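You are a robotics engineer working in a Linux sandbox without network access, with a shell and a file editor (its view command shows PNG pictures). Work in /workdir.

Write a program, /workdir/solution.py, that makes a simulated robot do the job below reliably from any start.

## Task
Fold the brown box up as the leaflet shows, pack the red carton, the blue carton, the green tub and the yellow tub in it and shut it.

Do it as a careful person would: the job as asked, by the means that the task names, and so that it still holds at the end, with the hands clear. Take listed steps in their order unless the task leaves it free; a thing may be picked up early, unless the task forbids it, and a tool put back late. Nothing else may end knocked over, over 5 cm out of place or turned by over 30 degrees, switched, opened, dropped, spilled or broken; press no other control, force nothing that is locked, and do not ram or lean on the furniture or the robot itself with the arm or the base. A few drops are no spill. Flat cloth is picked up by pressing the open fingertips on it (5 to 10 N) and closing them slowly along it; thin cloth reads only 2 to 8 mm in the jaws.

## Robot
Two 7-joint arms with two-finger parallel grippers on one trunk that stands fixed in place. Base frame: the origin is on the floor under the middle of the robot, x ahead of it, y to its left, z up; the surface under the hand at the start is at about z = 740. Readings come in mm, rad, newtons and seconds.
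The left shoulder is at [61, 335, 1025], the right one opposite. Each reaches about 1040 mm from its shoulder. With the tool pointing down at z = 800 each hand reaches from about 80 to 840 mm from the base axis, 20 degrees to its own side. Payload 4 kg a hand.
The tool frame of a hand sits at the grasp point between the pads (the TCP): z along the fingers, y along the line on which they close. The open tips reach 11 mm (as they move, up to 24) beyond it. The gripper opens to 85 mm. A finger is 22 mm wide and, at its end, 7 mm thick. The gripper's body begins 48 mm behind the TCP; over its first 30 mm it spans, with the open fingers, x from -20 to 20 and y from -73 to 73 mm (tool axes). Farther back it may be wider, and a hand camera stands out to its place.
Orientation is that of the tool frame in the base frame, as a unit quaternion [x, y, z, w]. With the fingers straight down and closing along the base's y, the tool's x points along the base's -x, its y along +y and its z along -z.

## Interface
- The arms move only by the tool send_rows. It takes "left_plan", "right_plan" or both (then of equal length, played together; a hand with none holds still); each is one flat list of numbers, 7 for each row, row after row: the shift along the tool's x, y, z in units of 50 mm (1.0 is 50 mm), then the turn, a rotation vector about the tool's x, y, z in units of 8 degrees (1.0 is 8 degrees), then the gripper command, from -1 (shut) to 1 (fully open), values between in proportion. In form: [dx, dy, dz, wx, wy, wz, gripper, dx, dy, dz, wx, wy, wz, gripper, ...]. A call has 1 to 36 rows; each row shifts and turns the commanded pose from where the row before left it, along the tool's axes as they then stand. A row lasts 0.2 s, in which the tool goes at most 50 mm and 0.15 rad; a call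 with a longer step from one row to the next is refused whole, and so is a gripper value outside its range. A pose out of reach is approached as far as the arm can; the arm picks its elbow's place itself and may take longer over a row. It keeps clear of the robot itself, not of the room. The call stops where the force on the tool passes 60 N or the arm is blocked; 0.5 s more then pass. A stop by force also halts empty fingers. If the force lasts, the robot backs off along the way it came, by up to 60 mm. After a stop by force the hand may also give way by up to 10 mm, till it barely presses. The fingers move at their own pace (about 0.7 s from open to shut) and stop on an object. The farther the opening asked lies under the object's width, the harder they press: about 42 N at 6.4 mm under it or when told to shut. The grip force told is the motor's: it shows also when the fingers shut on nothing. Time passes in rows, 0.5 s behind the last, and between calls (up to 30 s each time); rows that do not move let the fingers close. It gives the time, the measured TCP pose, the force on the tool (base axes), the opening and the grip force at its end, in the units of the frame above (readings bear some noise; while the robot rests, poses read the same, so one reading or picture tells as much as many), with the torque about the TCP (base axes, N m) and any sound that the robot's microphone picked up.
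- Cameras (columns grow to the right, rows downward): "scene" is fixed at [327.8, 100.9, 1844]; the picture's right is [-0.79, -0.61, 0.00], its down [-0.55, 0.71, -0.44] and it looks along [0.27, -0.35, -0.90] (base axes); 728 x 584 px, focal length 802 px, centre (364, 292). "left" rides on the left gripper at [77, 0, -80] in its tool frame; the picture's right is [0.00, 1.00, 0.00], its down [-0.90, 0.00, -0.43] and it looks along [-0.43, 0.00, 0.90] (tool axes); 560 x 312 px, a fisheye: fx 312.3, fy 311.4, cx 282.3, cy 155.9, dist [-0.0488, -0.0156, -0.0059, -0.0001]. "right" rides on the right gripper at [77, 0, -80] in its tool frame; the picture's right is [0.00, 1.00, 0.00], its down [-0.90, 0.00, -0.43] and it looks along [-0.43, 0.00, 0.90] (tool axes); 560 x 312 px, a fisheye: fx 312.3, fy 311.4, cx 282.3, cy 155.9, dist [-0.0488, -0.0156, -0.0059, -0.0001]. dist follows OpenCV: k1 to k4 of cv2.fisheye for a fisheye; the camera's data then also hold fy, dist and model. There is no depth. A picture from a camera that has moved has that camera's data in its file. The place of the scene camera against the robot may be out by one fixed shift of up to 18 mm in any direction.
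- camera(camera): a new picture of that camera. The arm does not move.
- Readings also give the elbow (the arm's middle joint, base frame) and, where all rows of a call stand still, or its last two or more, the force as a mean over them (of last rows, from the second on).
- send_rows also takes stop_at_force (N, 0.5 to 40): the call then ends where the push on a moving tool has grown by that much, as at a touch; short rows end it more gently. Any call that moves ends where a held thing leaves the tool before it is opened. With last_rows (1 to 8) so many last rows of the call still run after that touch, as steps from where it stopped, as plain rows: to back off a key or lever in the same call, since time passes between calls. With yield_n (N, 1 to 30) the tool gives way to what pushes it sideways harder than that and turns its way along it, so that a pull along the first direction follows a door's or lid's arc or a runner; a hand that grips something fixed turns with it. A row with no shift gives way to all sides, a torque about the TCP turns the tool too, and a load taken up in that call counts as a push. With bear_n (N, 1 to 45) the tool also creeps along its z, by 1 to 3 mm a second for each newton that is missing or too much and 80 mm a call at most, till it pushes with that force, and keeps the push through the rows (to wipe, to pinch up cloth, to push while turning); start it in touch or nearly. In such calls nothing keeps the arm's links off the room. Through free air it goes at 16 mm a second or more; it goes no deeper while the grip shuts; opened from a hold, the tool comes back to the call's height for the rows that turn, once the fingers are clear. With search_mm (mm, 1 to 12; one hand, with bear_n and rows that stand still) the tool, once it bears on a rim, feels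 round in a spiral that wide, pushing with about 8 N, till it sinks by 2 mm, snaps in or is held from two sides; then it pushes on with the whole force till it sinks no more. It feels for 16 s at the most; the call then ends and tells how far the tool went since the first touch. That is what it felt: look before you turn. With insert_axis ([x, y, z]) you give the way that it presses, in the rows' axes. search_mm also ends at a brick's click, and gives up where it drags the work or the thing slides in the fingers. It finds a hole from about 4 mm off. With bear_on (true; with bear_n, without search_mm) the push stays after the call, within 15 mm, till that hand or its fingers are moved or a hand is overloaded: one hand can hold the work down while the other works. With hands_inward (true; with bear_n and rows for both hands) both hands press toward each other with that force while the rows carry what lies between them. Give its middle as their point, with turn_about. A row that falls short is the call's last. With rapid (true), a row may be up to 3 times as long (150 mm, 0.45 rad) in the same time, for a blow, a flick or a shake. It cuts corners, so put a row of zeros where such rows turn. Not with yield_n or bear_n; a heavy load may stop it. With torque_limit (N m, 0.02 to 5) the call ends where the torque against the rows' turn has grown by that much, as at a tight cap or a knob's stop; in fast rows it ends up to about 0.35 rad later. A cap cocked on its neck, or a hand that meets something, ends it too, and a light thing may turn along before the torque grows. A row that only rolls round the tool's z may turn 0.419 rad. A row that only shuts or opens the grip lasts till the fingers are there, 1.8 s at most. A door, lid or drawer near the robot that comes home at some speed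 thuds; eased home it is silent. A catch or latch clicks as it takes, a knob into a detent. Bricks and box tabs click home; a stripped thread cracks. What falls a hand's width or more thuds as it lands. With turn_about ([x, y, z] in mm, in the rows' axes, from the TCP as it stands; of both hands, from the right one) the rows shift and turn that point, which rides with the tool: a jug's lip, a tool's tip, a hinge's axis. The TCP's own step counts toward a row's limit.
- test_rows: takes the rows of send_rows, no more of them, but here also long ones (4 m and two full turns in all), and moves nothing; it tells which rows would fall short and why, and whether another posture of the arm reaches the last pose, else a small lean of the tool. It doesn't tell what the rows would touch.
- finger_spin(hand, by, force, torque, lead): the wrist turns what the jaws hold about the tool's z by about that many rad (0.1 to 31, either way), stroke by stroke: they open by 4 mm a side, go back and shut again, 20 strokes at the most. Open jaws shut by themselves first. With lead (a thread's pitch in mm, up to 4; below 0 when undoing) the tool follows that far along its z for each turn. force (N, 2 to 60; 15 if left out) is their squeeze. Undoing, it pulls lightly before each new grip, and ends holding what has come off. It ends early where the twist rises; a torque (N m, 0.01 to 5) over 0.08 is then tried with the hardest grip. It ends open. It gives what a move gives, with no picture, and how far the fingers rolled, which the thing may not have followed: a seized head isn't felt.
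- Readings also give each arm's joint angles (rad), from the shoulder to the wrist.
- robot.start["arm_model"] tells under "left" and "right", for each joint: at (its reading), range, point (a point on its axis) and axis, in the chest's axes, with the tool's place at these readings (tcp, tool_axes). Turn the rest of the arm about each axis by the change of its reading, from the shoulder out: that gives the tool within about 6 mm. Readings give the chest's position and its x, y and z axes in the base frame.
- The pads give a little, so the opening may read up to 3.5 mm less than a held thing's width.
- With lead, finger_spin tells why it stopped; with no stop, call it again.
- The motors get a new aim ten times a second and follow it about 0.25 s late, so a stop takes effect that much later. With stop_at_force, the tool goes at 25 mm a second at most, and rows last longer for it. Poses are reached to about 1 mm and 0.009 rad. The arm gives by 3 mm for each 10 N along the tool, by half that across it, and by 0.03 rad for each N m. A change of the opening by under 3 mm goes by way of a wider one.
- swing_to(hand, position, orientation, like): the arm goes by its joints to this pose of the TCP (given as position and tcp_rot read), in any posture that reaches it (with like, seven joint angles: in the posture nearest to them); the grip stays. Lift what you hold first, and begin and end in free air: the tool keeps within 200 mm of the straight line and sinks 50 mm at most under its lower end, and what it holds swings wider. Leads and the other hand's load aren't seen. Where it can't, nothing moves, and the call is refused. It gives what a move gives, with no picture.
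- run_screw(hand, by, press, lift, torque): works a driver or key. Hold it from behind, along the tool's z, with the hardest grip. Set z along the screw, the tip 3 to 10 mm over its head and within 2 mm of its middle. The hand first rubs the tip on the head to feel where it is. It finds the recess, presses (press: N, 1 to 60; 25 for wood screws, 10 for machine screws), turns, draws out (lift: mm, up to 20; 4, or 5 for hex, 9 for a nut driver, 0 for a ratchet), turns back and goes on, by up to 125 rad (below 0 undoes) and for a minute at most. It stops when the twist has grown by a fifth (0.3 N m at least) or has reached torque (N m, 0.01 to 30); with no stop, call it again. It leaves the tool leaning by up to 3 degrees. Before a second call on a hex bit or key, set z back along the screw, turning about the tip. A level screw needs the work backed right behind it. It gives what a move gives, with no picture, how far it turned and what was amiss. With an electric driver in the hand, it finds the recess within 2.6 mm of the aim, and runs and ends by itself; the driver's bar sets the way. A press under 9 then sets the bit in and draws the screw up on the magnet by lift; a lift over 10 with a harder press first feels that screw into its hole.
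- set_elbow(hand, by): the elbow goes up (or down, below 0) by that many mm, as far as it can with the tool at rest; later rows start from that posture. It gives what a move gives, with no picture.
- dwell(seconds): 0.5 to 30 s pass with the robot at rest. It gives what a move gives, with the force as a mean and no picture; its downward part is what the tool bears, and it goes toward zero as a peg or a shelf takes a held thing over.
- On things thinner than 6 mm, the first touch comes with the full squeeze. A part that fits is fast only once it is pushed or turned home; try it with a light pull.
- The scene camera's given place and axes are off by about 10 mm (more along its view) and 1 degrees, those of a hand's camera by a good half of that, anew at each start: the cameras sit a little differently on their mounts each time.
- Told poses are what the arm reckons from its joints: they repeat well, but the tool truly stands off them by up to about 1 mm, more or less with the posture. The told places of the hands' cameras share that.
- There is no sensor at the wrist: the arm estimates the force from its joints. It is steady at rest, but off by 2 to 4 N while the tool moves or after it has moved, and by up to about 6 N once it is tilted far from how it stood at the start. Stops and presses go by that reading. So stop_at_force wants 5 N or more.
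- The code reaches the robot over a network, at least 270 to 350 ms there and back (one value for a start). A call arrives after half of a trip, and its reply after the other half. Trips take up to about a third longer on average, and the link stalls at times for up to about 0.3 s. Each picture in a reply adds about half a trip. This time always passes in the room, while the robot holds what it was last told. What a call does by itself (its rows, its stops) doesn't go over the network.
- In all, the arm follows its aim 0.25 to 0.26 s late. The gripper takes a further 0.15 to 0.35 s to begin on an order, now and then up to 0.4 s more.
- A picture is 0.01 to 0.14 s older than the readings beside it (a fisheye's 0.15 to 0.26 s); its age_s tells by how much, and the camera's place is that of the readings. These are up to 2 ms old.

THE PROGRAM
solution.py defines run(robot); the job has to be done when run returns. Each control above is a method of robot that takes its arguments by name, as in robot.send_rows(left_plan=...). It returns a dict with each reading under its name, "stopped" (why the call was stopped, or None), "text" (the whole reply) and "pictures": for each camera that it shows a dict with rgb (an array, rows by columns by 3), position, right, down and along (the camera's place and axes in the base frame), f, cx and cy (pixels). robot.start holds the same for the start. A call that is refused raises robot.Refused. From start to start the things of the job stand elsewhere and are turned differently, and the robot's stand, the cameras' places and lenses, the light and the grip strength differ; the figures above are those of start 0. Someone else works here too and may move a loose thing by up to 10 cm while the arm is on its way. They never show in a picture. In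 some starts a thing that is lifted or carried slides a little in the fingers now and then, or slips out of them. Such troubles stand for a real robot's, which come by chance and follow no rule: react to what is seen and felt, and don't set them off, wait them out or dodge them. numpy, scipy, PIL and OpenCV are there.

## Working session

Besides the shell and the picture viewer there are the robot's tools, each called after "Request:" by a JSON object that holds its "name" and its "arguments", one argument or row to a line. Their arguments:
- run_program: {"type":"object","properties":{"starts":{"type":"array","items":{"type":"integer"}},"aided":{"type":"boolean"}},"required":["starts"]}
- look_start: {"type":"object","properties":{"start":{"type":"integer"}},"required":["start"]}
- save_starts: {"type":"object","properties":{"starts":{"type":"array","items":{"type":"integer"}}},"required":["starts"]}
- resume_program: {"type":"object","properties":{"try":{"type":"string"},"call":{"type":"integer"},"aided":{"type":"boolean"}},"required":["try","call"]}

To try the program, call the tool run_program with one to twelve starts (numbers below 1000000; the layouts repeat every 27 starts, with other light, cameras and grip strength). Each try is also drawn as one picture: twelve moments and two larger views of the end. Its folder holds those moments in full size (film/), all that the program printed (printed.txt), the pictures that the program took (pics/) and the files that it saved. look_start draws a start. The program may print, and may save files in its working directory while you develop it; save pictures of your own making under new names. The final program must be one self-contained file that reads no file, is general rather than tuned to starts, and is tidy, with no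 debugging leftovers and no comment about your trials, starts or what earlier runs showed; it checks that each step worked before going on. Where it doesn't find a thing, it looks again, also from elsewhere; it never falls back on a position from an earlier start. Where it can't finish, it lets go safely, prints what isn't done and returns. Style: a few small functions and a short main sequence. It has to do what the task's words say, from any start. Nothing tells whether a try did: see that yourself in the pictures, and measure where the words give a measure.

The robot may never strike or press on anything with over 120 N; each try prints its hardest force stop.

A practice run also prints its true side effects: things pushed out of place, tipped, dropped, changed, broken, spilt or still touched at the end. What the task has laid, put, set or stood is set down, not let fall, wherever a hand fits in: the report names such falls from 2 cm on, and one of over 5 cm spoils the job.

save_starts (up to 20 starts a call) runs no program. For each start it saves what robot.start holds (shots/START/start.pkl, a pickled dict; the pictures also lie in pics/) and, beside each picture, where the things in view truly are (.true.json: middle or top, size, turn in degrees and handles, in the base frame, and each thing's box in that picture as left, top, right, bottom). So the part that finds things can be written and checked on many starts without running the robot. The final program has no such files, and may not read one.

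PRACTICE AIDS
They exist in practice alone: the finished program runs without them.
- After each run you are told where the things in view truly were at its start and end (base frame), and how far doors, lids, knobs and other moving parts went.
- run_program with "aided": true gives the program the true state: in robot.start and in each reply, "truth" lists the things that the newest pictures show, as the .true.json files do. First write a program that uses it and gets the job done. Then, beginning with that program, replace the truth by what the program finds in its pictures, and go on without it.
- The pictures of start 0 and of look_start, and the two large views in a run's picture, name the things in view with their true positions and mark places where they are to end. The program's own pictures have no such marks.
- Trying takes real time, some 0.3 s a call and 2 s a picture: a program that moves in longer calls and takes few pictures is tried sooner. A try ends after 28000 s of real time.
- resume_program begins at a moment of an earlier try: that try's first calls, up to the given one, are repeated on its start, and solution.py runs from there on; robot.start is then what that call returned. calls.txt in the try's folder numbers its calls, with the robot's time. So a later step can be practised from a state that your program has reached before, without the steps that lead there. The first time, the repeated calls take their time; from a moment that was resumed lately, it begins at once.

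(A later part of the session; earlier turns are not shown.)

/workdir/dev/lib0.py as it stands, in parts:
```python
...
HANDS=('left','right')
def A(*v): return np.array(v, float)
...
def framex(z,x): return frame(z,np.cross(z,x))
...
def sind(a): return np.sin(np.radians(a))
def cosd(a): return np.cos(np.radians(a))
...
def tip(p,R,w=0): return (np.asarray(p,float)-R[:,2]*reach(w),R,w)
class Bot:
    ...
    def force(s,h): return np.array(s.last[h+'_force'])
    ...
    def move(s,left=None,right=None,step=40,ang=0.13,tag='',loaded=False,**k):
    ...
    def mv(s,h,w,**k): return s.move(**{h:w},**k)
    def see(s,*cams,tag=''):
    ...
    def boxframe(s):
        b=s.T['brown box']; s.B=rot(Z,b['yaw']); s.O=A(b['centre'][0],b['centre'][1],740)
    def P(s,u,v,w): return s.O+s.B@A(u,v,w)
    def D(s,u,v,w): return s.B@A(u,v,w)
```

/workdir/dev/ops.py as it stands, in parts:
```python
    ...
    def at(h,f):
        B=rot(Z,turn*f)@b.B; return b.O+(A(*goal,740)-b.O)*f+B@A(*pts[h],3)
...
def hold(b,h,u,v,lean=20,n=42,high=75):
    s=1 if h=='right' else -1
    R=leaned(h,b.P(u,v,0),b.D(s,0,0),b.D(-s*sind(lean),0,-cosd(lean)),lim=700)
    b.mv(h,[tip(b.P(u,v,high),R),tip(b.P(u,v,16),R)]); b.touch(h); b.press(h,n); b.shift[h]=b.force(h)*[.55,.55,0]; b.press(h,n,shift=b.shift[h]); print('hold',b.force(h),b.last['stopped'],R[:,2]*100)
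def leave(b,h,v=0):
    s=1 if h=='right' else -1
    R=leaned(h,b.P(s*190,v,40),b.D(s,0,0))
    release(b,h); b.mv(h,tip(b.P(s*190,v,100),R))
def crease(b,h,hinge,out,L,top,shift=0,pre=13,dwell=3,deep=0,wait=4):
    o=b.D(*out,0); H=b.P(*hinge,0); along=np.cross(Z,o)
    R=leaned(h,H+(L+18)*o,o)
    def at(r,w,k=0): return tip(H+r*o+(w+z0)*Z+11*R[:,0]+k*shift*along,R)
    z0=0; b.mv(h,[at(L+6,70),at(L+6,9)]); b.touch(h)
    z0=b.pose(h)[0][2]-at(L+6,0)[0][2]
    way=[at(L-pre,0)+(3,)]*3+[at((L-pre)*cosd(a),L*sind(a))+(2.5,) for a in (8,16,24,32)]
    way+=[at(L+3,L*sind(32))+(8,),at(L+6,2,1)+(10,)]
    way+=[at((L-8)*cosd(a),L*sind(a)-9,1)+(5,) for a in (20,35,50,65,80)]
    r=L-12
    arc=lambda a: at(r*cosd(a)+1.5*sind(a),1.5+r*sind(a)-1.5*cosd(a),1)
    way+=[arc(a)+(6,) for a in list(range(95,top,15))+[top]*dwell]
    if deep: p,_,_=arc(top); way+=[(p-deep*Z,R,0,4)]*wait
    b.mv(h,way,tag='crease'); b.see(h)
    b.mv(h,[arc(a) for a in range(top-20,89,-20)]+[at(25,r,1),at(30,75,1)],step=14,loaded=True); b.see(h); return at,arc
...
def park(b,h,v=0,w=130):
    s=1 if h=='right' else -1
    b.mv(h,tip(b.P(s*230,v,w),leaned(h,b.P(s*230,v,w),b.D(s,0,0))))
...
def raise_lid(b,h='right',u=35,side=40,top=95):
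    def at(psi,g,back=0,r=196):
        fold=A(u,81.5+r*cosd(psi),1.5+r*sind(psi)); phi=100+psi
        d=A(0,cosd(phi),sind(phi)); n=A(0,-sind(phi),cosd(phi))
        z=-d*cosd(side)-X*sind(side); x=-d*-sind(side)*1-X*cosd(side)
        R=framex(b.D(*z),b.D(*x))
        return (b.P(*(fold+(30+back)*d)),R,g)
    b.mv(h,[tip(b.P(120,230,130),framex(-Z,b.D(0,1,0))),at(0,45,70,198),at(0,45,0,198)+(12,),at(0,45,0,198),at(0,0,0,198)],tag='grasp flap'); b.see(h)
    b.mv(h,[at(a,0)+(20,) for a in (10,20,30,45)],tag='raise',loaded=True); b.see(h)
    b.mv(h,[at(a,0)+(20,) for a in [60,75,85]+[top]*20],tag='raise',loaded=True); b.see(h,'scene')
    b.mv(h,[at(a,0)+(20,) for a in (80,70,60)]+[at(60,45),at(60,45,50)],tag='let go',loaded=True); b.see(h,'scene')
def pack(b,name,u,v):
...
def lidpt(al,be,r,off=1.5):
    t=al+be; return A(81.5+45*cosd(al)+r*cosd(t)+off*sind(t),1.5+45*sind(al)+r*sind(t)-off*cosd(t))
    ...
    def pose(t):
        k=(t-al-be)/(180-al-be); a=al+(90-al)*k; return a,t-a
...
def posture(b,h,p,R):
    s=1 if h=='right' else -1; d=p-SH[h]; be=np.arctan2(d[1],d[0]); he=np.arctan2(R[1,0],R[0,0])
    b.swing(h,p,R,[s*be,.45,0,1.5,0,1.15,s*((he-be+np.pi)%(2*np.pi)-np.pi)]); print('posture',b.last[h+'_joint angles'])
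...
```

Request:
{"name": "resume_program", "arguments": {
  "try": "042_start0",
  "call": 243,
  "aided": true
}}

```text
start 0: the program ran to its end; ended at 646 s after 55 calls; force stops 0; side effects: none; picture: runs/044_start0/film.png
truly, at the start (base frame, mm): brown box middle [587.0, -235.0, 741.0], turned -82.0 degrees; red carton middle [726.0, 82.0, 756.0], turned -54.0 degrees; brown box inside top [589.0, -235.0, 743.0], turned -82.0 degrees; blue carton middle [640.0, -41.0, 756.0], turned 77.0 degrees; green tub middle [454.0, -489.0, 756.0], turned 27.0 degrees; yellow tub middle [631.0, -500.0, 756.0], turned 78.0 degrees; brown box right front ear middle [499.0, -368.0, 741.0], turned to -0.0 degrees (shut 90.0, open 0.0); brown box right side middle [605.0, -353.0, 741.0], turned to 0.0 degrees (shut 90.0, open 0.0); pivot pin middle [707.0, 462.0, 749.0], turned -90.0 degrees; brown box front wall middle [484.0, -250.0, 741.0], turned to -0.0 degrees (shut 90.0, open 0.0); brown box wall top middle [458.0, -254.0, 741.0], turned to -0.0 degrees (shut 90.0, open 0.0); brown box inner wall middle [433.0, -258.0, 741.0], turned to 0.0 degrees (shut 90.0, open 0.0); ball knob middle [715.0, 392.0, 754.0], turned -90.0 degrees; brown box right back ear middle [707.0, -337.0, 741.0], turned to 0.0 degrees (shut 90.0, open 0.0); red lever middle [775.0, 517.0, 756.0], turned -93.0 degrees; brown box back wall middle [690.0, -220.0, 741.0], turned to -0.0 degrees (shut 90.0, open 0.0)
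truly, at the end (base frame, mm): brown box middle [442.0, -175.0, 741.0], turned -88.0 degrees; red carton middle [476.0, -136.0, 759.0], turned -88.0 degrees; brown box inside top [444.0, -175.0, 743.0], turned -88.0 degrees; blue carton middle [476.0, -212.0, 759.0], turned -88.0 degrees; green tub middle [417.0, -136.0, 759.0], turned 48.0 degrees; yellow tub middle [420.0, -215.0, 759.0], turned 97.0 degrees; brown box left side middle [438.0, -79.0, 764.0], turned to 90.6 degrees (shut 90.0, open 0.0); brown box wall top middle [363.0, -178.0, 786.0], turned to 91.2 degrees (shut 90.0, open 0.0); brown box right side middle [445.0, -272.0, 764.0], turned to 90.0 degrees (shut 90.0, open 0.0); brown box inner wall middle [367.0, -178.0, 764.0], turned to 87.8 degrees (shut 90.0, open 0.0); brown box front wall middle [360.0, -178.0, 764.0], turned to 89.4 degrees (shut 90.0, open 0.0); brown box left back ear middle [519.0, -102.0, 764.0], turned to 86.8 degrees (shut 90.0, open 0.0); brown box right back ear middle [525.0, -244.0, 764.0], turned to 85.8 degrees (shut 90.0, open 0.0); brown box right lid wing middle [603.0, -267.0, 840.0], turned to 73.2 degrees (shut 90.0, open 0.0); brown box left lid wing middle [596.0, -72.0, 840.0], turned to 71.3 degrees (shut 90.0, open 0.0); brown box back wall middle [541.0, -172.0, 756.0], turned to 39.3 degrees (shut 90.0, open 0.0)
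truly, parts that move: brown box right front ear turns from 90 (shut) to 0 (open) degrees: -0 at the start, -0 to -0 on the way, -0 at the end; brown box right side turns from 90 (shut) to 0 (open) degrees: 0 at the start, 0 to 90 on the way, 90 at the end; brown box front wall turns from 90 (shut) to 0 (open) degrees: -0 at the start, -0 to 89.4 on the way, 89.4 at the end; brown box wall top turns from 90 (shut) to 0 (open) degrees: -0 at the start, -0 to 91.3 on the way, 91.2 at the end; brown box inner wall turns from 90 (shut) to 0 (open) degrees: 0 at the start, 0 to 87.8 on the way, 87.8 at the end; brown box right back ear turns from 90 (shut) to 0 (open) degrees: 0 at the start, 0 to 90 on the way, 85.8 at the end; brown box back wall turns from 90 (shut) to 0 (open) degrees: -0 at the start, -0 to 90.6 on the way, 39.3 at the end; brown box left side turns from 90 (shut) to 0 (open) degrees: 90.6 at the start, 90.6 to 90.6 on the way, 90.6 at the end
#245  seen: b_wall=36 f_wall=89 i_wall=88 lb_ear=87 ll_wing=70 l_side=91 _lid=5 l_flap=98 rl_wing=73 w_top=91 ([496.0, -173.0, 741.0], -88.0, 0)
#246 t=554.3 preset | r e[-0.   0.2 -0.2] 1d w0 Fr[1 2 1] 
#248  seen: b_wall=66 lb_ear=88 _lid=11 rb_ear=88 ([481.0, -174.0, 741.0], -88.0, 0)
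#250 t=564.6 preset | r e[ 0.4 -1.1  0.4] 0d w0 Fr[1 1 0] 
#252  seen: b_wall=91 lb_ear=90 _lid=24 rb_ear=90 r_side=90 ([450.0, -175.0, 741.0], -88.0, 0)
#255  seen: b_wall=44 lb_ear=87 _lid=10 ([442.0, -175.0, 741.0], -88.0, 0)
rest 44.4 9.6
posture [-0.246, 0.826, -0.599, 1.466, -0.583, 0.846, 1.756]
posture [-0.609, 0.981, -0.319, 0.993, -0.518, 1.59, 2.077]
#258 t=592.8 wings | l e[0.5 1.6 1. ] 0d w0 Fl[2 5 3] | r e[ 0.1 -1.9 -0.5] 0d w0 Fr[ 0 -4 -3] 
#260  seen: ll_wing=102 rb_ear=86 rl_wing=103 ([443.0, -176.0, 741.0], -88.0, 0)
#261 t=596.9 wings 0.45 | l e[0.2 1.5 0.7] 0d w0 Fl[2 0 2] | r e[-0.1 -0.4  0.2] 0d w0 Fr[ 0 -1 -2] 
#263  seen: b_wall=76 lb_ear=89 ll_wing=99 _lid=15 rb_ear=89 ([442.0, -175.0, 741.0], -88.0, 0)
#264 t=600.1 wings 0.7 | l e[-0.5  1.   0.1] 0d w0 Fl[2 0 2] | r e[-0.9 -0.4 -0.2] 0d w0 Fr[ 0  1 -2] 
#266  seen: b_wall=39 lb_ear=87 ll_wing=71 rb_ear=86 rl_wing=73 ([442.0, -175.0, 741.0], -88.0, 0)
#267 t=603.0 wings 0.9 | l e[0.9 1.  0.3] 0d w0 Fl[2 0 2] | r e[-0.3 -0.6 -0.5] 0d w0 Fr[ 0  1 -1] 
#269  seen:  ([442.0, -175.0, 741.0], -88.0, 0)
#270 t=605.6 wings 1 | l e[0.1 1.1 0.5] 0d w0 Fl[ 3 -1  2] | r e[-0.7 -0.1  0.2] 0d w0 Fr[-1  1  0] 
#272  seen:  ([442.0, -175.0, 741.0], -88.0, 0)
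#273  seen:  ([442.0, -175.0, 741.0], -88.0, 0)
#275  seen:  ([442.0, -175.0, 741.0], -88.0, 0)
#276 t=612.2 on top | r e[-0.2  0.7 -0.8] 0d w0 Fr[0 2 0] 
#277  seen:  ([442.0, -175.0, 741.0], -88.0, 0)
#279  seen: _lid=8 ([442.0, -175.0, 741.0], -88.0, 0)
#280 t=617.0 down 77 | r e[-1.   0.6 -1. ] 0d w0 Fr[0 1 0] 
#282  seen:  ([442.0, -175.0, 741.0], -88.0, 0)
#283 t=619.5 down 84 | r e[-0.2  0.3 -0.5] 0d w0 Fr[0 0 0] 
#285  seen:  ([442.0, -175.0, 741.0], -88.0, 0)
#286 t=621.9 down 90 | r e[-0.5  0.5 -0.6] 0d w0 Fr[0 1 1] 
#288  seen:  ([442.0, -175.0, 741.0], -88.0, 0)
#289 t=627.7 down 92 | r e[-0.3  0.3 -0.8] 0d w0 Fr[0 1 0] 
#291  seen:  ([442.0, -175.0, 741.0], -88.0, 0)
#292 t=632.2 off | r e[-1.3  0.1 -0.4] 0d w0 Fr[0 2 0] 
#294  seen:  ([442.0, -175.0, 741.0], -88.0, 0)
#297  seen: b_wall=39 f_wall=89 i_wall=88 lb_ear=87 ll_wing=71 l_side=91 rb_ear=86 rl_wing=73 r_side=90 w_top=91 ([442.0, -175.0, 741.0], -88.0, 0)
```

```bash
cd /workdir; head -14 runs/044_start0/printed.txt;  ls runs/044_start0/pics/*.png | xargs -n1 basename | tr '\n' ' '
```

```text
#245  seen: b_wall=36 f_wall=89 i_wall=88 lb_ear=87 ll_wing=70 l_side=91 _lid=5 l_flap=98 rl_wing=73 w_top=91 ([496.0, -173.0, 741.0], -88.0, 0)
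#246 t=554.3 preset | r e[-0.   0.2 -0.2] 1d w0 Fr[1 2 1] 
#248  seen: b_wall=66 lb_ear=88 _lid=11 rb_ear=88 ([481.0, -174.0, 741.0], -88.0, 0)
#250 t=564.6 preset | r e[ 0.4 -1.1  0.4] 0d w0 Fr[1 1 0] 
#252  seen: b_wall=91 lb_ear=90 _lid=24 rb_ear=90 r_side=90 ([450.0, -175.0, 741.0], -88.0, 0)
#255  seen: b_wall=44 lb_ear=87 _lid=10 ([442.0, -175.0, 741.0], -88.0, 0)
rest 44.4 9.6
posture [-0.246, 0.826, -0.599, 1.466, -0.583, 0.846, 1.756]
posture [-0.609, 0.981, -0.319, 0.993, -0.518, 1.59, 2.077]
#258 t=592.8 wings | l e[0.5 1.6 1. ] 0d w0 Fl[2 5 3] | r e[ 0.1 -1.9 -0.5] 0d w0 Fr[ 0 -4 -3] 
#260  seen: ll_wing=102 rb_ear=86 rl_wing=103 ([443.0, -176.0, 741.0], -88.0, 0)
#261 t=596.9 wings 0.45 | l e[0.2 1.5 0.7] 0d w0 Fl[2 0 2] | r e[-0.1 -0.4  0.2] 0d w0 Fr[ 0 -1 -2] 
#263  seen: b_wall=76 lb_ear=89 ll_wing=99 _lid=15 rb_ear=89 ([442.0, -175.0, 741.0], -88.0, 0)
#264 t=600.1 wings 0.7 | l e[-0.5  1.   0.1] 0d w0 Fl[2 0 2] | r e[-0.9 -0.4 -0.2] 0d w0 Fr[ 0  1 -2] 
298_scene.png 299_right.png 300_scene.png 302_right.png 303_scene.png 306_right.png 307_scene.png 309_right.png 310_scene.png 314_left.png 315_right.png 317_left.png 318_right.png 321_left.png 322_right.png 324_left.png 325_right.png 327_left.png 328_right.png 329_scene.png 331_right.png 333_right.png 335_left.png 337_left.png 338_right.png 340_left.png 341_right.png 343_left.png 344_right.png 346_left.png 347_right.png 349_left.png 350_right.png 353_scene.png 354_left.png 355_right.png 
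```

```bash
cd /workdir/dev; python - <<'EOF'
s=open('ops.py').read()
s=s.replace("def at(psi,g,back=0,r=196):","def at(psi,g,back=0,r=196,far=0):").replace("return (b.P(*(fold+(30+back)*d)),R,g)","return (b.P(*(fold+(32+back)*d-far*n)),R,g)")
s=s.replace("at(0,45,70,198),at(0,45,0,198)+(12,),at(0,45,0,198),at(0,0,0,198)]","at(0,60,70,198,12),at(0,60,0,198,12)+(12,),at(0,60,0,198)+(6,),at(0,0,0,198)]")
s=s.replace("[at(60,45),at(60,45,50)]","[at(60,60),at(60,60,60)]")
s=s.replace("z0=b.pose(h)[0][2]-at(L+6,0)[0][2]\n    way=[at(L-pre,0)","z0=b.pose(h)[0][2]-at(L+6,0)[0][2]; print('z0',round(z0,1),b.last['stopped'][:17])\n    way=[at(L-pre,0)")
open('ops.py','w').write(s)
EOF
cat >> ops.py <<'EOF'
def flappt(al,be,ga,l=20):
    t=al+be+ga; return lidpt(al,be,153,0)+A(l*cosd(t)+1.5*sind(t),l*sind(t)-1.5*cosd(t))
def shut(b):
    al,be=b.T['back wall']['now'],b.T['lid']['now']; print('rest',al,be,b.T['lid flap']['now'])
    def front(v,w,lean=10,u=-10):
        R=framex(b.D(0,sind(lean),-cosd(lean)),b.D(0,-1,0)); return tip(b.P(u,v,w)+11*R[:,0],R)
    def rear(v,w,l=None,u=10):
        l=np.interp(v,[0,230],[-10,14]) if l is None else l
        R=framex(b.D(0,sind(l),-cosd(l)),b.D(0,1,0)); return tip(b.P(u,v,w)+11*R[:,0],R)
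    posture(b,'left',*front(-130,130,20,-60)[:2]); b.mv('left',[front(-95,60,20),front(-90,22,20),front(-84,22,20)+(4,)],tag='stop'); b.see('left')
    f=lidpt(al,be,153); way=[rear(f[0]-40,f[1]+75),rear(f[0]+15,f[1]+60),rear(f[0]+30,f[1]-22)]
    for p in [(al+5,be+2),(55,10),(66,13)]: f=lidpt(*p,153); way+=[rear(f[0],f[1]-25)+(15,)]
    b.mv('right',way,tag='push'); b.see('left')
    for ps in ([(76,17),(84,22),(88,30),(89,40)],[(89,48),(89,55),(89,62),(89,62)]):
        b.mv('right',[rear(*lidpt(*p,np.interp(p[1],[17,55],[125,95])))+(12,) for p in ps],tag='push',loaded=True); b.see('left','right')
    b.boxframe(); al,be,ga=89,62,b.T['lid flap']['now']; c=flappt(al,be,ga)
    b.mv('left',[front(-110,30,20),front(-125,c[1]+30,20),front(c[0],c[1]+25),front(c[0],c[1]-3)+(6,)],tag='take'); b.see('left')
    q=lidpt(89,62,95)
    b.mv('right',[rear(q[0]+10,q[1]+25)+(10,),rear(100,100,0,0),rear(95,28,0,0)+(15,),rear(83,28,0,0)+(4,)],tag='back'); b.see('left','right')
    for be,ga,e in ((66,72,3),(69,85,6),(71,100,10),(72,112,12),(76,110,12),(80,105,12),(83,100,12)):
        c=flappt(89,be,ga)
        b.move(left=[front(c[0]+e,c[1]-2)+(4,)]*2,right=[rear(83-e,28,0,0)]*2,tag=f'tuck {be} {ga}',loaded=True); b.see('left')
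        if max(np.linalg.norm(b.force(h)) for h in HANDS)>30: break
    b.move(left=[front(c[0]-15,c[1]+2)+(4,)]*2,right=[rear(92,28,0,0)]*2,tag='ease',loaded=True); b.see('left','right')
    b.mv('right',[rear(100,130,0,0)])
    b.mv('left',[front(-100,90),front(-35,90,0),front(-35,60,0)+(8,),front(-35,40,0)+(3,)]+[front(-35,40,0)]*10,tag='press'); b.see('left','right')
    b.mv('left',[front(-35,60,0)+(3,),front(-60,130,0)],loaded=True); b.shown={}; b.see('left','right')
EOF
cat > e14.py <<'EOF'
def run(robot):
    b=Bot(robot,120); b.quiet=True
    b.see('left'); b.boxframe()
    hold(b,'left',-35,205,n=32); park(b,'right',200); b.see('scene','right'); b.boxframe(); crease(b,'right',(92.5,215),(1,0),36.5,175,dwell=1,deep=6,wait=20)
    b.boxframe(); crease(b,'right',(20,279.5),(0,1),37.5,100,pre=13,dwell=3); park(b,'right',200)
    leave(b,'left',200); hold(b,'right',35,205,n=32); b.see('scene','left'); b.boxframe(); crease(b,'left',(-92.5,215),(-1,0),36.5,175,dwell=1,deep=6,wait=20)
    leave(b,'right',200)
    hold(b,'left',-30,0,n=30,high=90); b.see('scene'); b.boxframe(); raise_lid(b); leave(b,'left',-20)
    posture(b,'right',*tip(b.P(330,50,220),framex(-Z,b.D(1,0,0)))[:2]); b.see('right','scene'); b.boxframe()
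    for n,u,v in (('red carton',-39,33),('blue carton',39,33),('green tub',-39,-24),('yellow tub',39,-24)): pack(b,n,u,v)
    b.mv('right',[tip(b.P(0,0,240),framex(-Z,b.D(0,1,0))),tip(b.P(0,150,240),framex(-Z,b.D(0,1,0)))]); b.see('right','scene'); b.boxframe()
    shut(b)
    b.r.dwell(seconds=20); b.shown={}; b.see('scene','left','right')
EOF
cat lib0.py ops.py e14.py > ../solution.py
```

```text
(no output)
```

Request:
{"name": "resume_program", "arguments": {
  "try": "035_start0",
  "call": 120,
  "aided": true
}}

```text
start 0: the program ran to its end; ended at 592 s after 143 calls; force stops 0; side effects: ox red was dropped, not set down; picture: runs/045_start0/film.png
truly, at the start (base frame, mm): brown box middle [587.0, -235.0, 741.0], turned -82.0 degrees; red carton middle [726.0, 82.0, 756.0], turned -54.0 degrees; brown box inside top [589.0, -235.0, 743.0], turned -82.0 degrees; blue carton middle [640.0, -41.0, 756.0], turned 77.0 degrees; green tub middle [454.0, -489.0, 756.0], turned 27.0 degrees; yellow tub middle [631.0, -500.0, 756.0], turned 78.0 degrees; brown box right front ear middle [499.0, -368.0, 741.0], turned to -0.0 degrees (shut 90.0, open 0.0); brown box right side middle [605.0, -353.0, 741.0], turned to 0.0 degrees (shut 90.0, open 0.0); pivot pin middle [707.0, 462.0, 749.0], turned -90.0 degrees; brown box front wall middle [484.0, -250.0, 741.0], turned to -0.0 degrees (shut 90.0, open 0.0); brown box wall top middle [458.0, -254.0, 741.0], turned to -0.0 degrees (shut 90.0, open 0.0); brown box inner wall middle [433.0, -258.0, 741.0], turned to 0.0 degrees (shut 90.0, open 0.0); ball knob middle [715.0, 392.0, 754.0], turned -90.0 degrees; brown box right back ear middle [707.0, -337.0, 741.0], turned to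 0.0 degrees (shut 90.0, open 0.0); red lever middle [775.0, 517.0, 756.0], turned -93.0 degrees; brown box back wall middle [690.0, -220.0, 741.0], turned to -0.0 degrees (shut 90.0, open 0.0)
truly, at the end (base frame, mm): brown box middle [437.0, -21.0, 741.0], turned -97.0 degrees; red carton middle [640.0, -597.0, 756.0], turned -81.0 degrees; brown box inside top [438.0, -21.0, 743.0], turned -97.0 degrees; blue carton middle [532.0, -212.0, 756.0], turned -86.0 degrees; green tub middle [467.0, -154.0, 766.0], turned 7.0 degrees; yellow tub middle [478.0, -215.0, 756.0], turned 103.0 degrees; brown box lid middle [552.0, -35.0, 852.0], turned to 37.0 degrees (shut 90.0, open 0.0); brown box lid flap middle [542.0, -34.0, 938.0], turned to 61.4 degrees (shut 90.0, open 0.0); brown box left lid wing middle [546.0, 56.0, 856.0], turned to 99.9 degrees (shut 90.0, open 0.0); brown box right lid wing middle [525.0, -121.0, 856.0], turned to 100.0 degrees (shut 90.0, open 0.0); brown box wall top middle [359.0, -11.0, 786.0], turned to 91.3 degrees (shut 90.0, open 0.0); brown box inner wall middle [362.0, -12.0, 764.0], turned to 87.8 degrees (shut 90.0, open 0.0); brown box front wall middle [355.0, -11.0, 764.0], turned to 89.4 degrees (shut 90.0, open 0.0); brown box back wall middle [532.0, -32.0, 759.0], turned to 49.2 degrees (shut 90.0, open 0.0); brown box left side middle [448.0, 75.0, 764.0], turned to 90.6 degrees (shut 90.0, open 0.0); brown box left back ear middle [524.0, 40.0, 764.0], turned to 87.3 degrees (shut 90.0, open 0.0)
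truly, parts that move: brown box right front ear turns from 90 (shut) to 0 (open) degrees: -0 at the start, -0 to -0 on the way, -0 at the end; brown box right side turns from 90 (shut) to 0 (open) degrees: 0 at the start, 0 to 91.7 on the way, 91.7 at the end; brown box front wall turns from 90 (shut) to 0 (open) degrees: -0 at the start, -0 to 89.4 on the way, 89.4 at the end; brown box wall top turns from 90 (shut) to 0 (open) degrees: -0 at the start, -0 to 91.4 on the way, 91.3 at the end; brown box inner wall turns from 90 (shut) to 0 (open) degrees: 0 at the start, 0 to 87.8 on the way, 87.8 at the end; brown box right back ear turns from 90 (shut) to 0 (open) degrees: 0 at the start, 0 to 88.7 on the way, 88.5 at the end; brown box back wall turns from 90 (shut) to 0 (open) degrees: -0 at the start, -0.2 to 90.6 on the way, 49.2 at the end; brown box left side turns from 90 (shut) to 0 (open) degrees: 90.7 at the start, 90.6 to 90.7 on the way, 90.6 at the end
 -95.0, 0)
rest 34.6 4.7 55.7
posture [1.016, 0.307, 0.016, 2.166, 0.565, 0.52, 1.751]
#221 t=517.4 stop | l e[-1.1  0.9  0.9] 0d w0 Fl[0 1 2] 
#222  seen:  ([479.0, -24.0, 741.0], -95.0, 0)
#223 t=522.7 push | r e[-0.1 -0.2 -0.3] 0d w0 Fr[ 0  1 -1] 
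#224  seen: b_wall=67 _lid=10 ([477.0, -25.0, 743.0], -96.0, 1)
#225 t=526.4 push | r e[-0.4 -0.9 -0.5] 0d w0 Fr[1 0 1] 
#227  seen: b_wall=91 lb_ear=90 _lid=37 ([477.0, -26.0, 742.0], -97.0, 0)
#228 t=529.4 push | r e[ 0.1 -0.8 -0.4] 0d w0 Fr[1 0 1] 
#230  seen: _lid=59 ([477.0, -26.0, 741.0], -97.0, 0)
#231 t=533.5 take | l e[-0.  -0.1  0.1] 0d w0 Fl[1 0 3] 
#232  seen: _lid=62 l_flap=57 ([479.0, -26.0, 741.0], -97.0, 0)
#233 t=537.6 back | r e[ 0.3  0.1 -0.2] 0d w0 Fr[ 1  0 -1] 
#235  seen: l_flap=60 ([478.0, -26.0, 741.0], -97.0, 0)
#236 t=540.3 tuck 66 72 | l e[-1.4 -0.3  0. ] 0d w0 Fl[-2  1  4] | r e[ 1.4 -0.  -0.3] 0d w0 Fr[ 3 -1 -1] 
#237  seen: _lid=65 l_flap=84 ([476.0, -26.0, 741.0], -97.0, 0)
#238 t=542.4 tuck 69 85 | l e[-2.2 -0.3 -0.9] 0d w0 Fl[-4  0  3] | r e[ 2.5 -0.5  0.1] 0d w0 Fr[ 5 -1  0] 
#239  seen: _lid=68 l_flap=106 ([474.0, -25.0, 741.0], -98.0, 0)
#240 t=544.5 tuck 71 100 | l e[-0.1  0.2 -0.2] 0d w0 Fl[ 1 -1  1] | r e[-0.1  0.1  0.2] 0d w0 Fr[0 1 0] 
#241  seen: b_wall=66 lb_ear=88 _lid=43 l_flap=62 ([441.0, -21.0, 741.0], -97.0, 0)
#242 t=546.4 tuck 72 112 | l e[ 0.4 -0.5 -0.5] 0d w0 Fl[1 1 1] | r e[-0.2  0.1  0. ] 0d w0 Fr[0 1 0] 
#243  seen:  ([438.0, -21.0, 741.0], -97.0, 0)
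#244 t=548.5 tuck 76 110 | l e[-0.1  0.2 -0.2] 0d w0 Fl[2 0 1] | r e[-0.2 -0.  -0.1] 0d w0 Fr[0 1 0] 
#245  seen:  ([438.0, -21.0, 741.0], -97.0, 0)
#246 t=550.6 tuck 80 105 | l e[-0.5 -0.2 -0.4] 0d w0 Fl[1 1 2] | r e[-0.2 -0.   0. ] 0d w0 Fr[0 1 0] 
#247  seen:  ([438.0, -21.0, 741.0], -97.0, 0)
#248 t=552.7 tuck 83 100 | l e[ 0.1 -0.5 -0.8] 0d w0 Fl[0 1 3] | r e[-0.2 -0.   0. ] 0d w0 Fr[1 1 0] 
#249  seen:  ([437.0, -21.0, 741.0], -97.0, 0)
#250 t=555.7 ease | l e[ 0.2 -0.2 -0.5] 0d w0 Fl[0 1 1] | r e[-0.4 -0.2 -0.7] 0d w0 Fr[0 0 1] 
#252  seen: b_wall=58 _lid=42 ([437.0, -21.0, 741.0], -97.0, 0)
#254 t=564.6 press | l e[-0.2 -0.2 -0.3] 0d w0 Fl[ 1 -1  1] 
#256  seen: b_wall=49 _lid=37 ([437.0, -21.0, 741.0], -97.0, 0)
#259  seen: b_wall=49 f_wall=89 i_wall=88 lb_ear=87 ll_wing=100 l_side=91 _lid=37 l_flap=61 rl_wing=100 w_top=91 ([437.0, -21.0, 741.0], -97.0, 0)
#262  seen: b_wall=49 f_wall=89 i_wall=88 lb_ear=87 ll_wing=100 l_side=91 _lid=37 l_flap=61 rl_wing=100 w_top=91 ([437.0, -21.0, 741.0], -97.0, 0)
```

```bash
cd /workdir; head -62 runs/045_start0/printed.txt | cut -c1-220;  ls runs/045_start0/pics/*.png | xargs -n1 basename | tr '\n' ' '
```

```text
#121  seen: f_wall=89 i_wall=88 lb_ear=87 lf_ear=90 l_side=91 rb_ear=84 r_side=91 w_top=91 ([494.0, -180.0, 741.0], -85.0, 0)
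hold [-1.4  0.5 29.2] None [  8.5 -37.5 -92.3]
#128  seen:  ([497.0, -182.0, 742.0], -85.0, 0)
z0 -0.3 stopped in row 7 
#132 t=310.8 crease Fl[-1  1 32] | r e[ 0.6 -1.   6.6] 0d w0 Fr[-3 -2  8] 
#133  seen: rl_wing=172 ([498.0, -182.0, 742.0], -85.0, 0)
#135  seen: rl_wing=100 ([498.0, -182.0, 742.0], -85.0, 0)
z0 -0.1 stopped in row 7 
#139 t=331.0 crease Fl[-2  2 32] | r e[2.7 1.  3.1] 1d w0 Fr[3 2 4] 
#140  seen: l_flap=90 ([495.0, -179.0, 742.0], -86.0, 0)
#142  seen: l_flap=46 ([495.0, -179.0, 742.0], -86.0, 0)
hold [-1.6  0.6 29.7] None [ -3.   34.1 -94. ]
#151  seen:  ([495.0, -178.0, 742.0], -86.0, 0)
z0 2.3 stopped in row 6 
#155 t=371.7 crease | l e[ 1.3 -0.3  5.4] 1d w0 Fl[0 2 8] Fr[ 0 -1 31] 
#156  seen: ll_wing=172 ([497.0, -176.0, 742.0], -87.0, 0)
#158  seen: ll_wing=100 ([497.0, -176.0, 742.0], -87.0, 0)
hold [-0.7  0.7 28.9] None [  2.4 -34.1 -94. ]
#165  seen:  ([497.0, -176.0, 741.0], -87.0, 0)
#166 t=398.5 grasp flap Fl[ 0  0 29] | r e[-0.9 -1.6  4.8] 0d w3 Fr[-4 -1  6] 
#167  seen: l_flap=99 ([497.0, -176.0, 741.0], -87.0, 0)
#168 t=401.6 raise Fl[ 0  0 30] | r e[-0.4 -0.4  0.3] 1d w3 Fr[-1  0 -4] 
#169  seen: b_wall=30 _lid=18 l_flap=97 ([497.0, -176.0, 741.0], -87.0, 0)
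#170 t=408.6 raise Fl[-1  0 29] | r e[-0.3 -1.3  0.5] 0d w3 Fr[ 0 -2 -6] the right upper arm leant on something, up to 6 N
#172  seen: b_wall=82 lb_ear=89 _lid=15 ([498.0, -176.0, 741.0], -86.0, 0)
#173 t=413.2 let go Fl[ 0  0 29] | r e[-0.4 -0.7  0.7] 0d w60 Fr[-1  2 -1] 
#175  seen: b_wall=35 lb_ear=87 _lid=5 ([498.0, -176.0, 741.0], -86.0, 0)
posture [-0.223, 0.578, 0.201, 1.271, -0.117, 1.304, -1.091]
#180  seen:  ([497.0, -175.0, 741.0], -86.0, 0)
#182  seen:  ([497.0, -175.0, 741.0], -86.0, 0)
#184  seen:  ([497.0, -175.0, 741.0], -86.0, 0)
#185 t=437.1 grip | r e[-2.2  0.7 -3.5] 0d w50 Fr[-1  0  1] 
#186 t=440.1 down | r e[  95.6 -354.7   77.8] 3d w30 Fr[1 4 1] stopped in row 11 (right hand): the held thing left the tool; the commanded pose is now the measured one
#187  seen:  ([497.0, -175.0, 741.0], -86.0, 0)
#189  seen: rb_ear=85 ([478.0, -29.0, 741.0], -95.0, 0)
red carton [430.9 113.2  16. ]
#191  seen:  ([478.0, -29.0, 741.0], -95.0, 0)
#193  seen:  ([478.0, -29.0, 741.0], -95.0, 0)
#194 t=454.6 grip | r e[-0.3  0.4  0.3] 0d w50 Fr[0 0 1] 
#195 t=460.4 down | r e[ 1.4 -0.1  0.2] 0d w50 Fr[ 0  1 -1] 
#196  seen:  ([478.0, -29.0, 741.0], -95.0, 0)
#198  seen:  ([478.0, -29.0, 741.0], -95.0, 0)
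blue carton [39.4 32.3 16. ]
#200  seen:  ([478.0, -29.0, 741.0], -95.0, 0)
#202  seen:  ([478.0, -29.0, 741.0], -95.0, 0)
#203 t=472.3 grip | r e[-0.1  0.3 -0.9] 1d w53 Fr[0 0 0] 
#204 t=477.7 down | r e[ 6.1  1.1 17.8] 1d w53 Fr[-1 -2 36] 
#205  seen: rb_ear=88 ([478.0, -29.0, 741.0], -94.0, 0)
#207  seen:  ([479.0, -24.0, 741.0], -95.0, 0)
green tub [-18.1 -29.8  26. ]
#209  seen:  ([479.0, -24.0, 741.0], -95.0, 0)
#211  seen:  ([479.0, -24.0, 741.0], -95.0, 0)
#212 t=489.9 grip | r e[-1.9  0.9 -2.8] 0d w54 Fr[0 1 0] 
#213 t=495.4 down | r e[-0.6  0.1  5.5] 0d w53 Fr[-2  0 11] 
#214  seen:  ([479.0, -24.0, 741.0], -95.0, 0)
#216  seen:  ([479.0, -24.0, 741.0], -95.0, 0)
yellow tub [ 38.6 -21.7  16. ]
#219  seen: l_flap=56 ([479.0, -24.0, 741.0], -95.0, 0)
rest 34.6 4.7 55.7
posture [1.016, 0.307, 0.016, 2.166, 0.565, 0.52, 1.751]
#221 t=517.4 stop | l e[-1.1  0.9  0.9] 0d w0 Fl[0 1 2] 
#222  seen:  ([479.0, -24.0, 741.0], -95.0, 0)
158_left.png 159_left.png 165_scene.png 166_right.png 172_right.png 174_right.png 180_right.png 182_right.png 191_scene.png 192_left.png 198_left.png 200_left.png 207_scene.png 209_right.png 211_right.png 213_right.png 214_scene.png 216_right.png 217_scene.png 221_right.png 222_scene.png 224_right.png 226_right.png 229_right.png 231_right.png 233_right.png 235_right.png 239_right.png 241_right.png 243_right.png 245_right.png 248_right.png 251_right.png 253_right.png 255_right.png 258_right.png 260_right.png 262_right.png 263_scene.png 266_left.png 268_left.png 270_left.png 271_right.png 274_left.png 275_right.png 277_left.png 279_left.png 280_right.png 282_left.png 284_left.png 286_left.png 288_left.png 290_left.png 292_left.png 294_left.png 296_left.png 297_right.png 301_left.png 302_right.png 304_left.png 305_right.png 308_scene.png 309_left.png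 310_right.png 
```

```bash
cd /workdir/dev; cat >> ops.py <<'EOF'
def shut2(b):
    al,be=b.T['back wall']['now'],b.T['lid']['now']; print('rest',al,be,b.T['lid flap']['now'])
    def front(v,w,lean=20,u=50):
        R=framex(b.D(-.3,sind(lean),-cosd(lean)),b.D(-1,0,0)); return tip(b.P(u,v-7,w),R)
    def rear(v,w,u=50,side=10):
        l=np.interp(v,[90,230],[0,14])
        R=framex(b.D(-sind(side),sind(l),-cosd(l)),b.D(0,1,0)); return tip(b.P(u,v,w)+11*R[:,0],R)
    def jaws(v,w,u=-35,g=64):
        R=framex(b.D(sind(10),0,-cosd(10)),b.D(-1,0,0)); return tip(b.P(u,v+g/2,w),R,g)
    posture(b,'left',*front(-130,130,20,-60)[:2]); b.mv('left',[front(-100,60),front(-92,25),front(-84,25)+(4,)],tag='stop'); b.see('left')
    f=lidpt(al,be,153); way=[rear(f[0]-40,f[1]+75),rear(f[0]+15,f[1]+60),rear(f[0]+30,f[1]-22)]
    for p in [(al+5,be+2),(55,10),(66,13)]: f=lidpt(*p,153); way+=[rear(f[0],f[1]-25)+(15,)]
    b.mv('right',way,tag='push'); b.see('left')
    for ps in ([(76,17),(84,22),(88,30),(89,40)],[(89,48),(89,55),(89,62),(89,62)]):
        b.mv('right',[rear(*lidpt(*p,np.interp(p[1],[17,55],[125,105])))+(12,) for p in ps],tag='push',loaded=True); b.see('left','right')
    b.boxframe(); al,be,ga=89,62,b.T['lid flap']['now']; c=flappt(al,be,ga,17)
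    b.mv('left',[front(-115,30),front(-135,c[1]+45,u=-35),jaws(c[0],c[1]+45),jaws(c[0],c[1]+15),jaws(c[0],c[1]-4)+(6,)],tag='take'); b.see('left')
    q=lidpt(89,62,105); back=lambda v,w: rear(v,w,-35,0)
    b.mv('right',[rear(q[0]+10,q[1]+25)+(10,),rear(110,100),back(100,80),back(95,28)+(15,),back(83,28)+(4,)],tag='back'); b.see('left','right')
    for be,ga,e in ((66,72,1),(70,88,3),(73,103,6),(74,105,9),(78,101,9),(81,98,9)):
        c=flappt(89,be,ga,17)
        b.move(left=[jaws(c[0]+e,c[1]-1)+(4,)]*2,right=[back(83-e,28)]*2,tag=f'tuck {be} {ga}',loaded=True); b.see('left')
        if max(np.linalg.norm(b.force(h)) for h in HANDS)>30: break
    b.move(left=[jaws(c[0]-8,c[1]+2)+(4,),jaws(-92,c[1]+2)+(6,),jaws(-92,56)+(4,)],right=[back(92,28)]*3,tag='ease',loaded=True); b.see('left','right')
    R=framex(b.D(-sind(15),0,-cosd(15)),b.D(1,0,0)); on=lambda w: tip(b.P(50,-40,w),R)
    b.mv('right',[back(110,100),rear(90,110),on(100),on(62)+(10,),on(40)+(3,)]+[on(40)]*10,tag='press'); b.see('left','right')
    b.mv('left',[jaws(-95,90)+(10,),jaws(-95,130,-150)]); b.see('left')
    b.mv('right',[on(60)+(3,),on(130)],loaded=True); b.shown={}; b.see('left','right')
EOF
cat > e15.py <<'EOF'
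def run(robot):
    b=Bot(robot,219); b.quiet=True
    b.see('right','scene'); b.boxframe()
    shut2(b)
    b.r.dwell(seconds=25); b.shown={}; b.see('scene','left','right')
EOF
cat lib0.py ops.py e15.py > ../solution.py
```

```text
(no output)
```

Request:
{"name": "resume_program", "arguments": {
  "try": "045_start0",
  "call": 219,
  "aided": true
}}

```text
start 0: the program crashed; ended at 502 s after 3 calls; force stops 3, the hardest at 76 N; side effects: none; picture: runs/046_start0/film.png
truly, at the start (base frame, mm): brown box middle [587.0, -235.0, 741.0], turned -82.0 degrees; red carton middle [726.0, 82.0, 756.0], turned -54.0 degrees; brown box inside top [589.0, -235.0, 743.0], turned -82.0 degrees; blue carton middle [640.0, -41.0, 756.0], turned 77.0 degrees; green tub middle [454.0, -489.0, 756.0], turned 27.0 degrees; yellow tub middle [631.0, -500.0, 756.0], turned 78.0 degrees; brown box right front ear middle [499.0, -368.0, 741.0], turned to -0.0 degrees (shut 90.0, open 0.0); brown box right side middle [605.0, -353.0, 741.0], turned to 0.0 degrees (shut 90.0, open 0.0); pivot pin middle [707.0, 462.0, 749.0], turned -90.0 degrees; brown box front wall middle [484.0, -250.0, 741.0], turned to -0.0 degrees (shut 90.0, open 0.0); brown box wall top middle [458.0, -254.0, 741.0], turned to -0.0 degrees (shut 90.0, open 0.0); brown box inner wall middle [433.0, -258.0, 741.0], turned to 0.0 degrees (shut 90.0, open 0.0); ball knob middle [715.0, 392.0, 754.0], turned -90.0 degrees; brown box right back ear middle [707.0, -337.0, 741.0], turned to 0.0 degrees (shut 90.0, open 0.0); red lever middle [775.0, 517.0, 756.0], turned -93.0 degrees; brown box back wall middle [690.0, -220.0, 741.0], turned to -0.0 degrees (shut 90.0, open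 0.0)
truly, at the end (base frame, mm): brown box middle [511.0, -401.0, 741.0], turned -13.0 degrees; red carton middle [464.0, -366.0, 759.0], turned -11.0 degrees; brown box inside top [511.0, -400.0, 743.0], turned -13.0 degrees; blue carton middle [555.0, -649.0, 756.0], turned 29.0 degrees; green tub middle [443.0, -638.0, 756.0], turned -76.0 degrees; yellow tub middle [645.0, -525.0, 756.0], turned 101.0 degrees; brown box lid flap middle [573.0, -122.0, 785.0], turned to 55.1 degrees (shut 90.0, open 0.0); brown box left lid wing middle [463.0, -183.0, 775.0], turned to 80.4 degrees (shut 90.0, open 0.0); brown box lid middle [555.0, -204.0, 758.0], turned to 2.6 degrees (shut 90.0, open 0.0); brown box right lid wing middle [642.0, -223.0, 775.0], turned to 100.0 degrees (shut 90.0, open 0.0); brown box left back ear middle [459.0, -308.0, 764.0], turned to 86.5 degrees (shut 90.0, open 0.0); brown box back wall middle [534.0, -300.0, 744.0], turned to 6.0 degrees (shut 90.0, open 0.0); brown box right back ear middle [598.0, -338.0, 764.0], turned to 83.7 degrees (shut 90.0, open 0.0); brown box left side middle [417.0, -380.0, 764.0], turned to 89.8 degrees (shut 90.0, open 0.0); brown box right side middle [605.0, -422.0, 764.0], turned to 89.7 degrees (shut 90.0, open 0.0)
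truly, parts that move: brown box right front ear turns from 90 (shut) to 0 (open) degrees: -0 at the start, -0 to -0 on the way, -0 at the end; brown box right side turns from 90 (shut) to 0 (open) degrees: 0 at the start, 0 to 90.7 on the way, 89.7 at the end; brown box front wall turns from 90 (shut) to 0 (open) degrees: -0 at the start, -0 to 90.3 on the way, 89.4 at the end; brown box wall top turns from 90 (shut) to 0 (open) degrees: -0 at the start, -0 to 93.7 on the way, 93.7 at the end; brown box inner wall turns from 90 (shut) to 0 (open) degrees: 0 at the start, 0 to 87.9 on the way, 85.4 at the end; brown box right back ear turns from 90 (shut) to 0 (open) degrees: 0 at the start, 0 to 85.3 on the way, 83.7 at the end; brown box back wall turns from 90 (shut) to 0 (open) degrees: -0 at the start, -0.2 to 81.8 on the way, 6 at the end; brown box left side turns from 90 (shut) to 0 (open) degrees: 90.7 at the start, 89.4 to 90.7 on the way, 89.8 at the end
#221  seen: b_wall=6 lb_ear=86 ll_wing=80 l_side=90 _lid=3 l_flap=55 rb_ear=84 rl_wing=100 r_side=90 ([511.0, -401.0, 741.0], -13.0, 0)
rest 6.0 2.6 55.1
Traceback (most recent call last):
  File "solution.py", line 369, in run
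    shut2(b)
    ~~~~~^^^
  File "solution.py", line 347, in shut2
    posture(b,'left',*front(-130,130,20,-60)[:2]); b.mv('left',[front(-100,60),front(-92,25),front(-84,25)+(4,)],tag='stop'); b.see('left')
    ~~~~~~~^^^^^^^^^^^^^^^^^^^^^^^^^^^^^^^^^^^^^^
  File "solution.py", line 278, in posture
    b.swing(h,p,R,[s*be,.45,0,1.5,0,1.15,s*((he-be+np.pi)%(2*np.pi)-np.pi)]); print('posture',b.last[h+'_joint angles'])
    ~~~~~~~^^^^^^^^^^^^^^^^^^^^^^^^^^^^^^^^^^^^^^^^^^^^^^^^^^^^^^^^^^^^^^^^^
  File "solution.py", line 75, in swing
    s.last=s.r.swing_to(hand=h,position=[float(x) for x in p],orientation=[float(x) for x in Rot.from_matrix(R).as_quat()],**k); s.n+=1
           ~~~~~~~~~~~~^^^^^^^^^^^^^^^^^^^^^^^^^^^^^^^^^^^^^^^^^^^^^^^^^^^^^^^^^^^^^^^^^^^^^^^^^^^^^^^^^^^^^^^^^^^^^^^^^^^^^^^^
Refused: it found no way there; nothing moved
```

```bash
cd /workdir; head -12 runs/046_start0/printed.txt | cut -c1-220;  ls runs/046_start0/pics/*.png | xargs -n1 basename | tr '\n' ' '
```

```text
#221  seen: b_wall=6 lb_ear=86 ll_wing=80 l_side=90 _lid=3 l_flap=55 rb_ear=84 rl_wing=100 r_side=90 ([511.0, -401.0, 741.0], -13.0, 0)
rest 6.0 2.6 55.1
Traceback (most recent call last):
  File "solution.py", line 369, in run
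    shut2(b)
    ~~~~~^^^
  File "solution.py", line 347, in shut2
    posture(b,'left',*front(-130,130,20,-60)[:2]); b.mv('left',[front(-100,60),front(-92,25),front(-84,25)+(4,)],tag='stop'); b.see('left')
267_scene.png 268_right.png 269_scene.png 
```

```bash
cd /workdir/dev; cat > e15.py <<'EOF'
def run(robot):
    b=Bot(robot,180); b.quiet=True
    b.see('scene'); b.boxframe()
    b.mv('right',[tip(b.P(50,0,240),framex(-Z,b.D(0,1,0))),tip(b.P(50,150,240),framex(-Z,b.D(0,1,0)))]); b.see('right','scene'); b.boxframe()
    shut2(b)
    b.r.dwell(seconds=25); b.shown={}; b.see('scene','left','right')
EOF
cat lib0.py ops.py e15.py > ../solution.py; sed -n 177,183p ../runs/045_start0/calls.txt
```

```text
177 417.9 s send_rows
178 428.6 s swing_to
179 429.1 s camera
180 429.5 s camera
181 431.9 s send_rows
182 432.2 s camera
183 433.6 s send_rows
```

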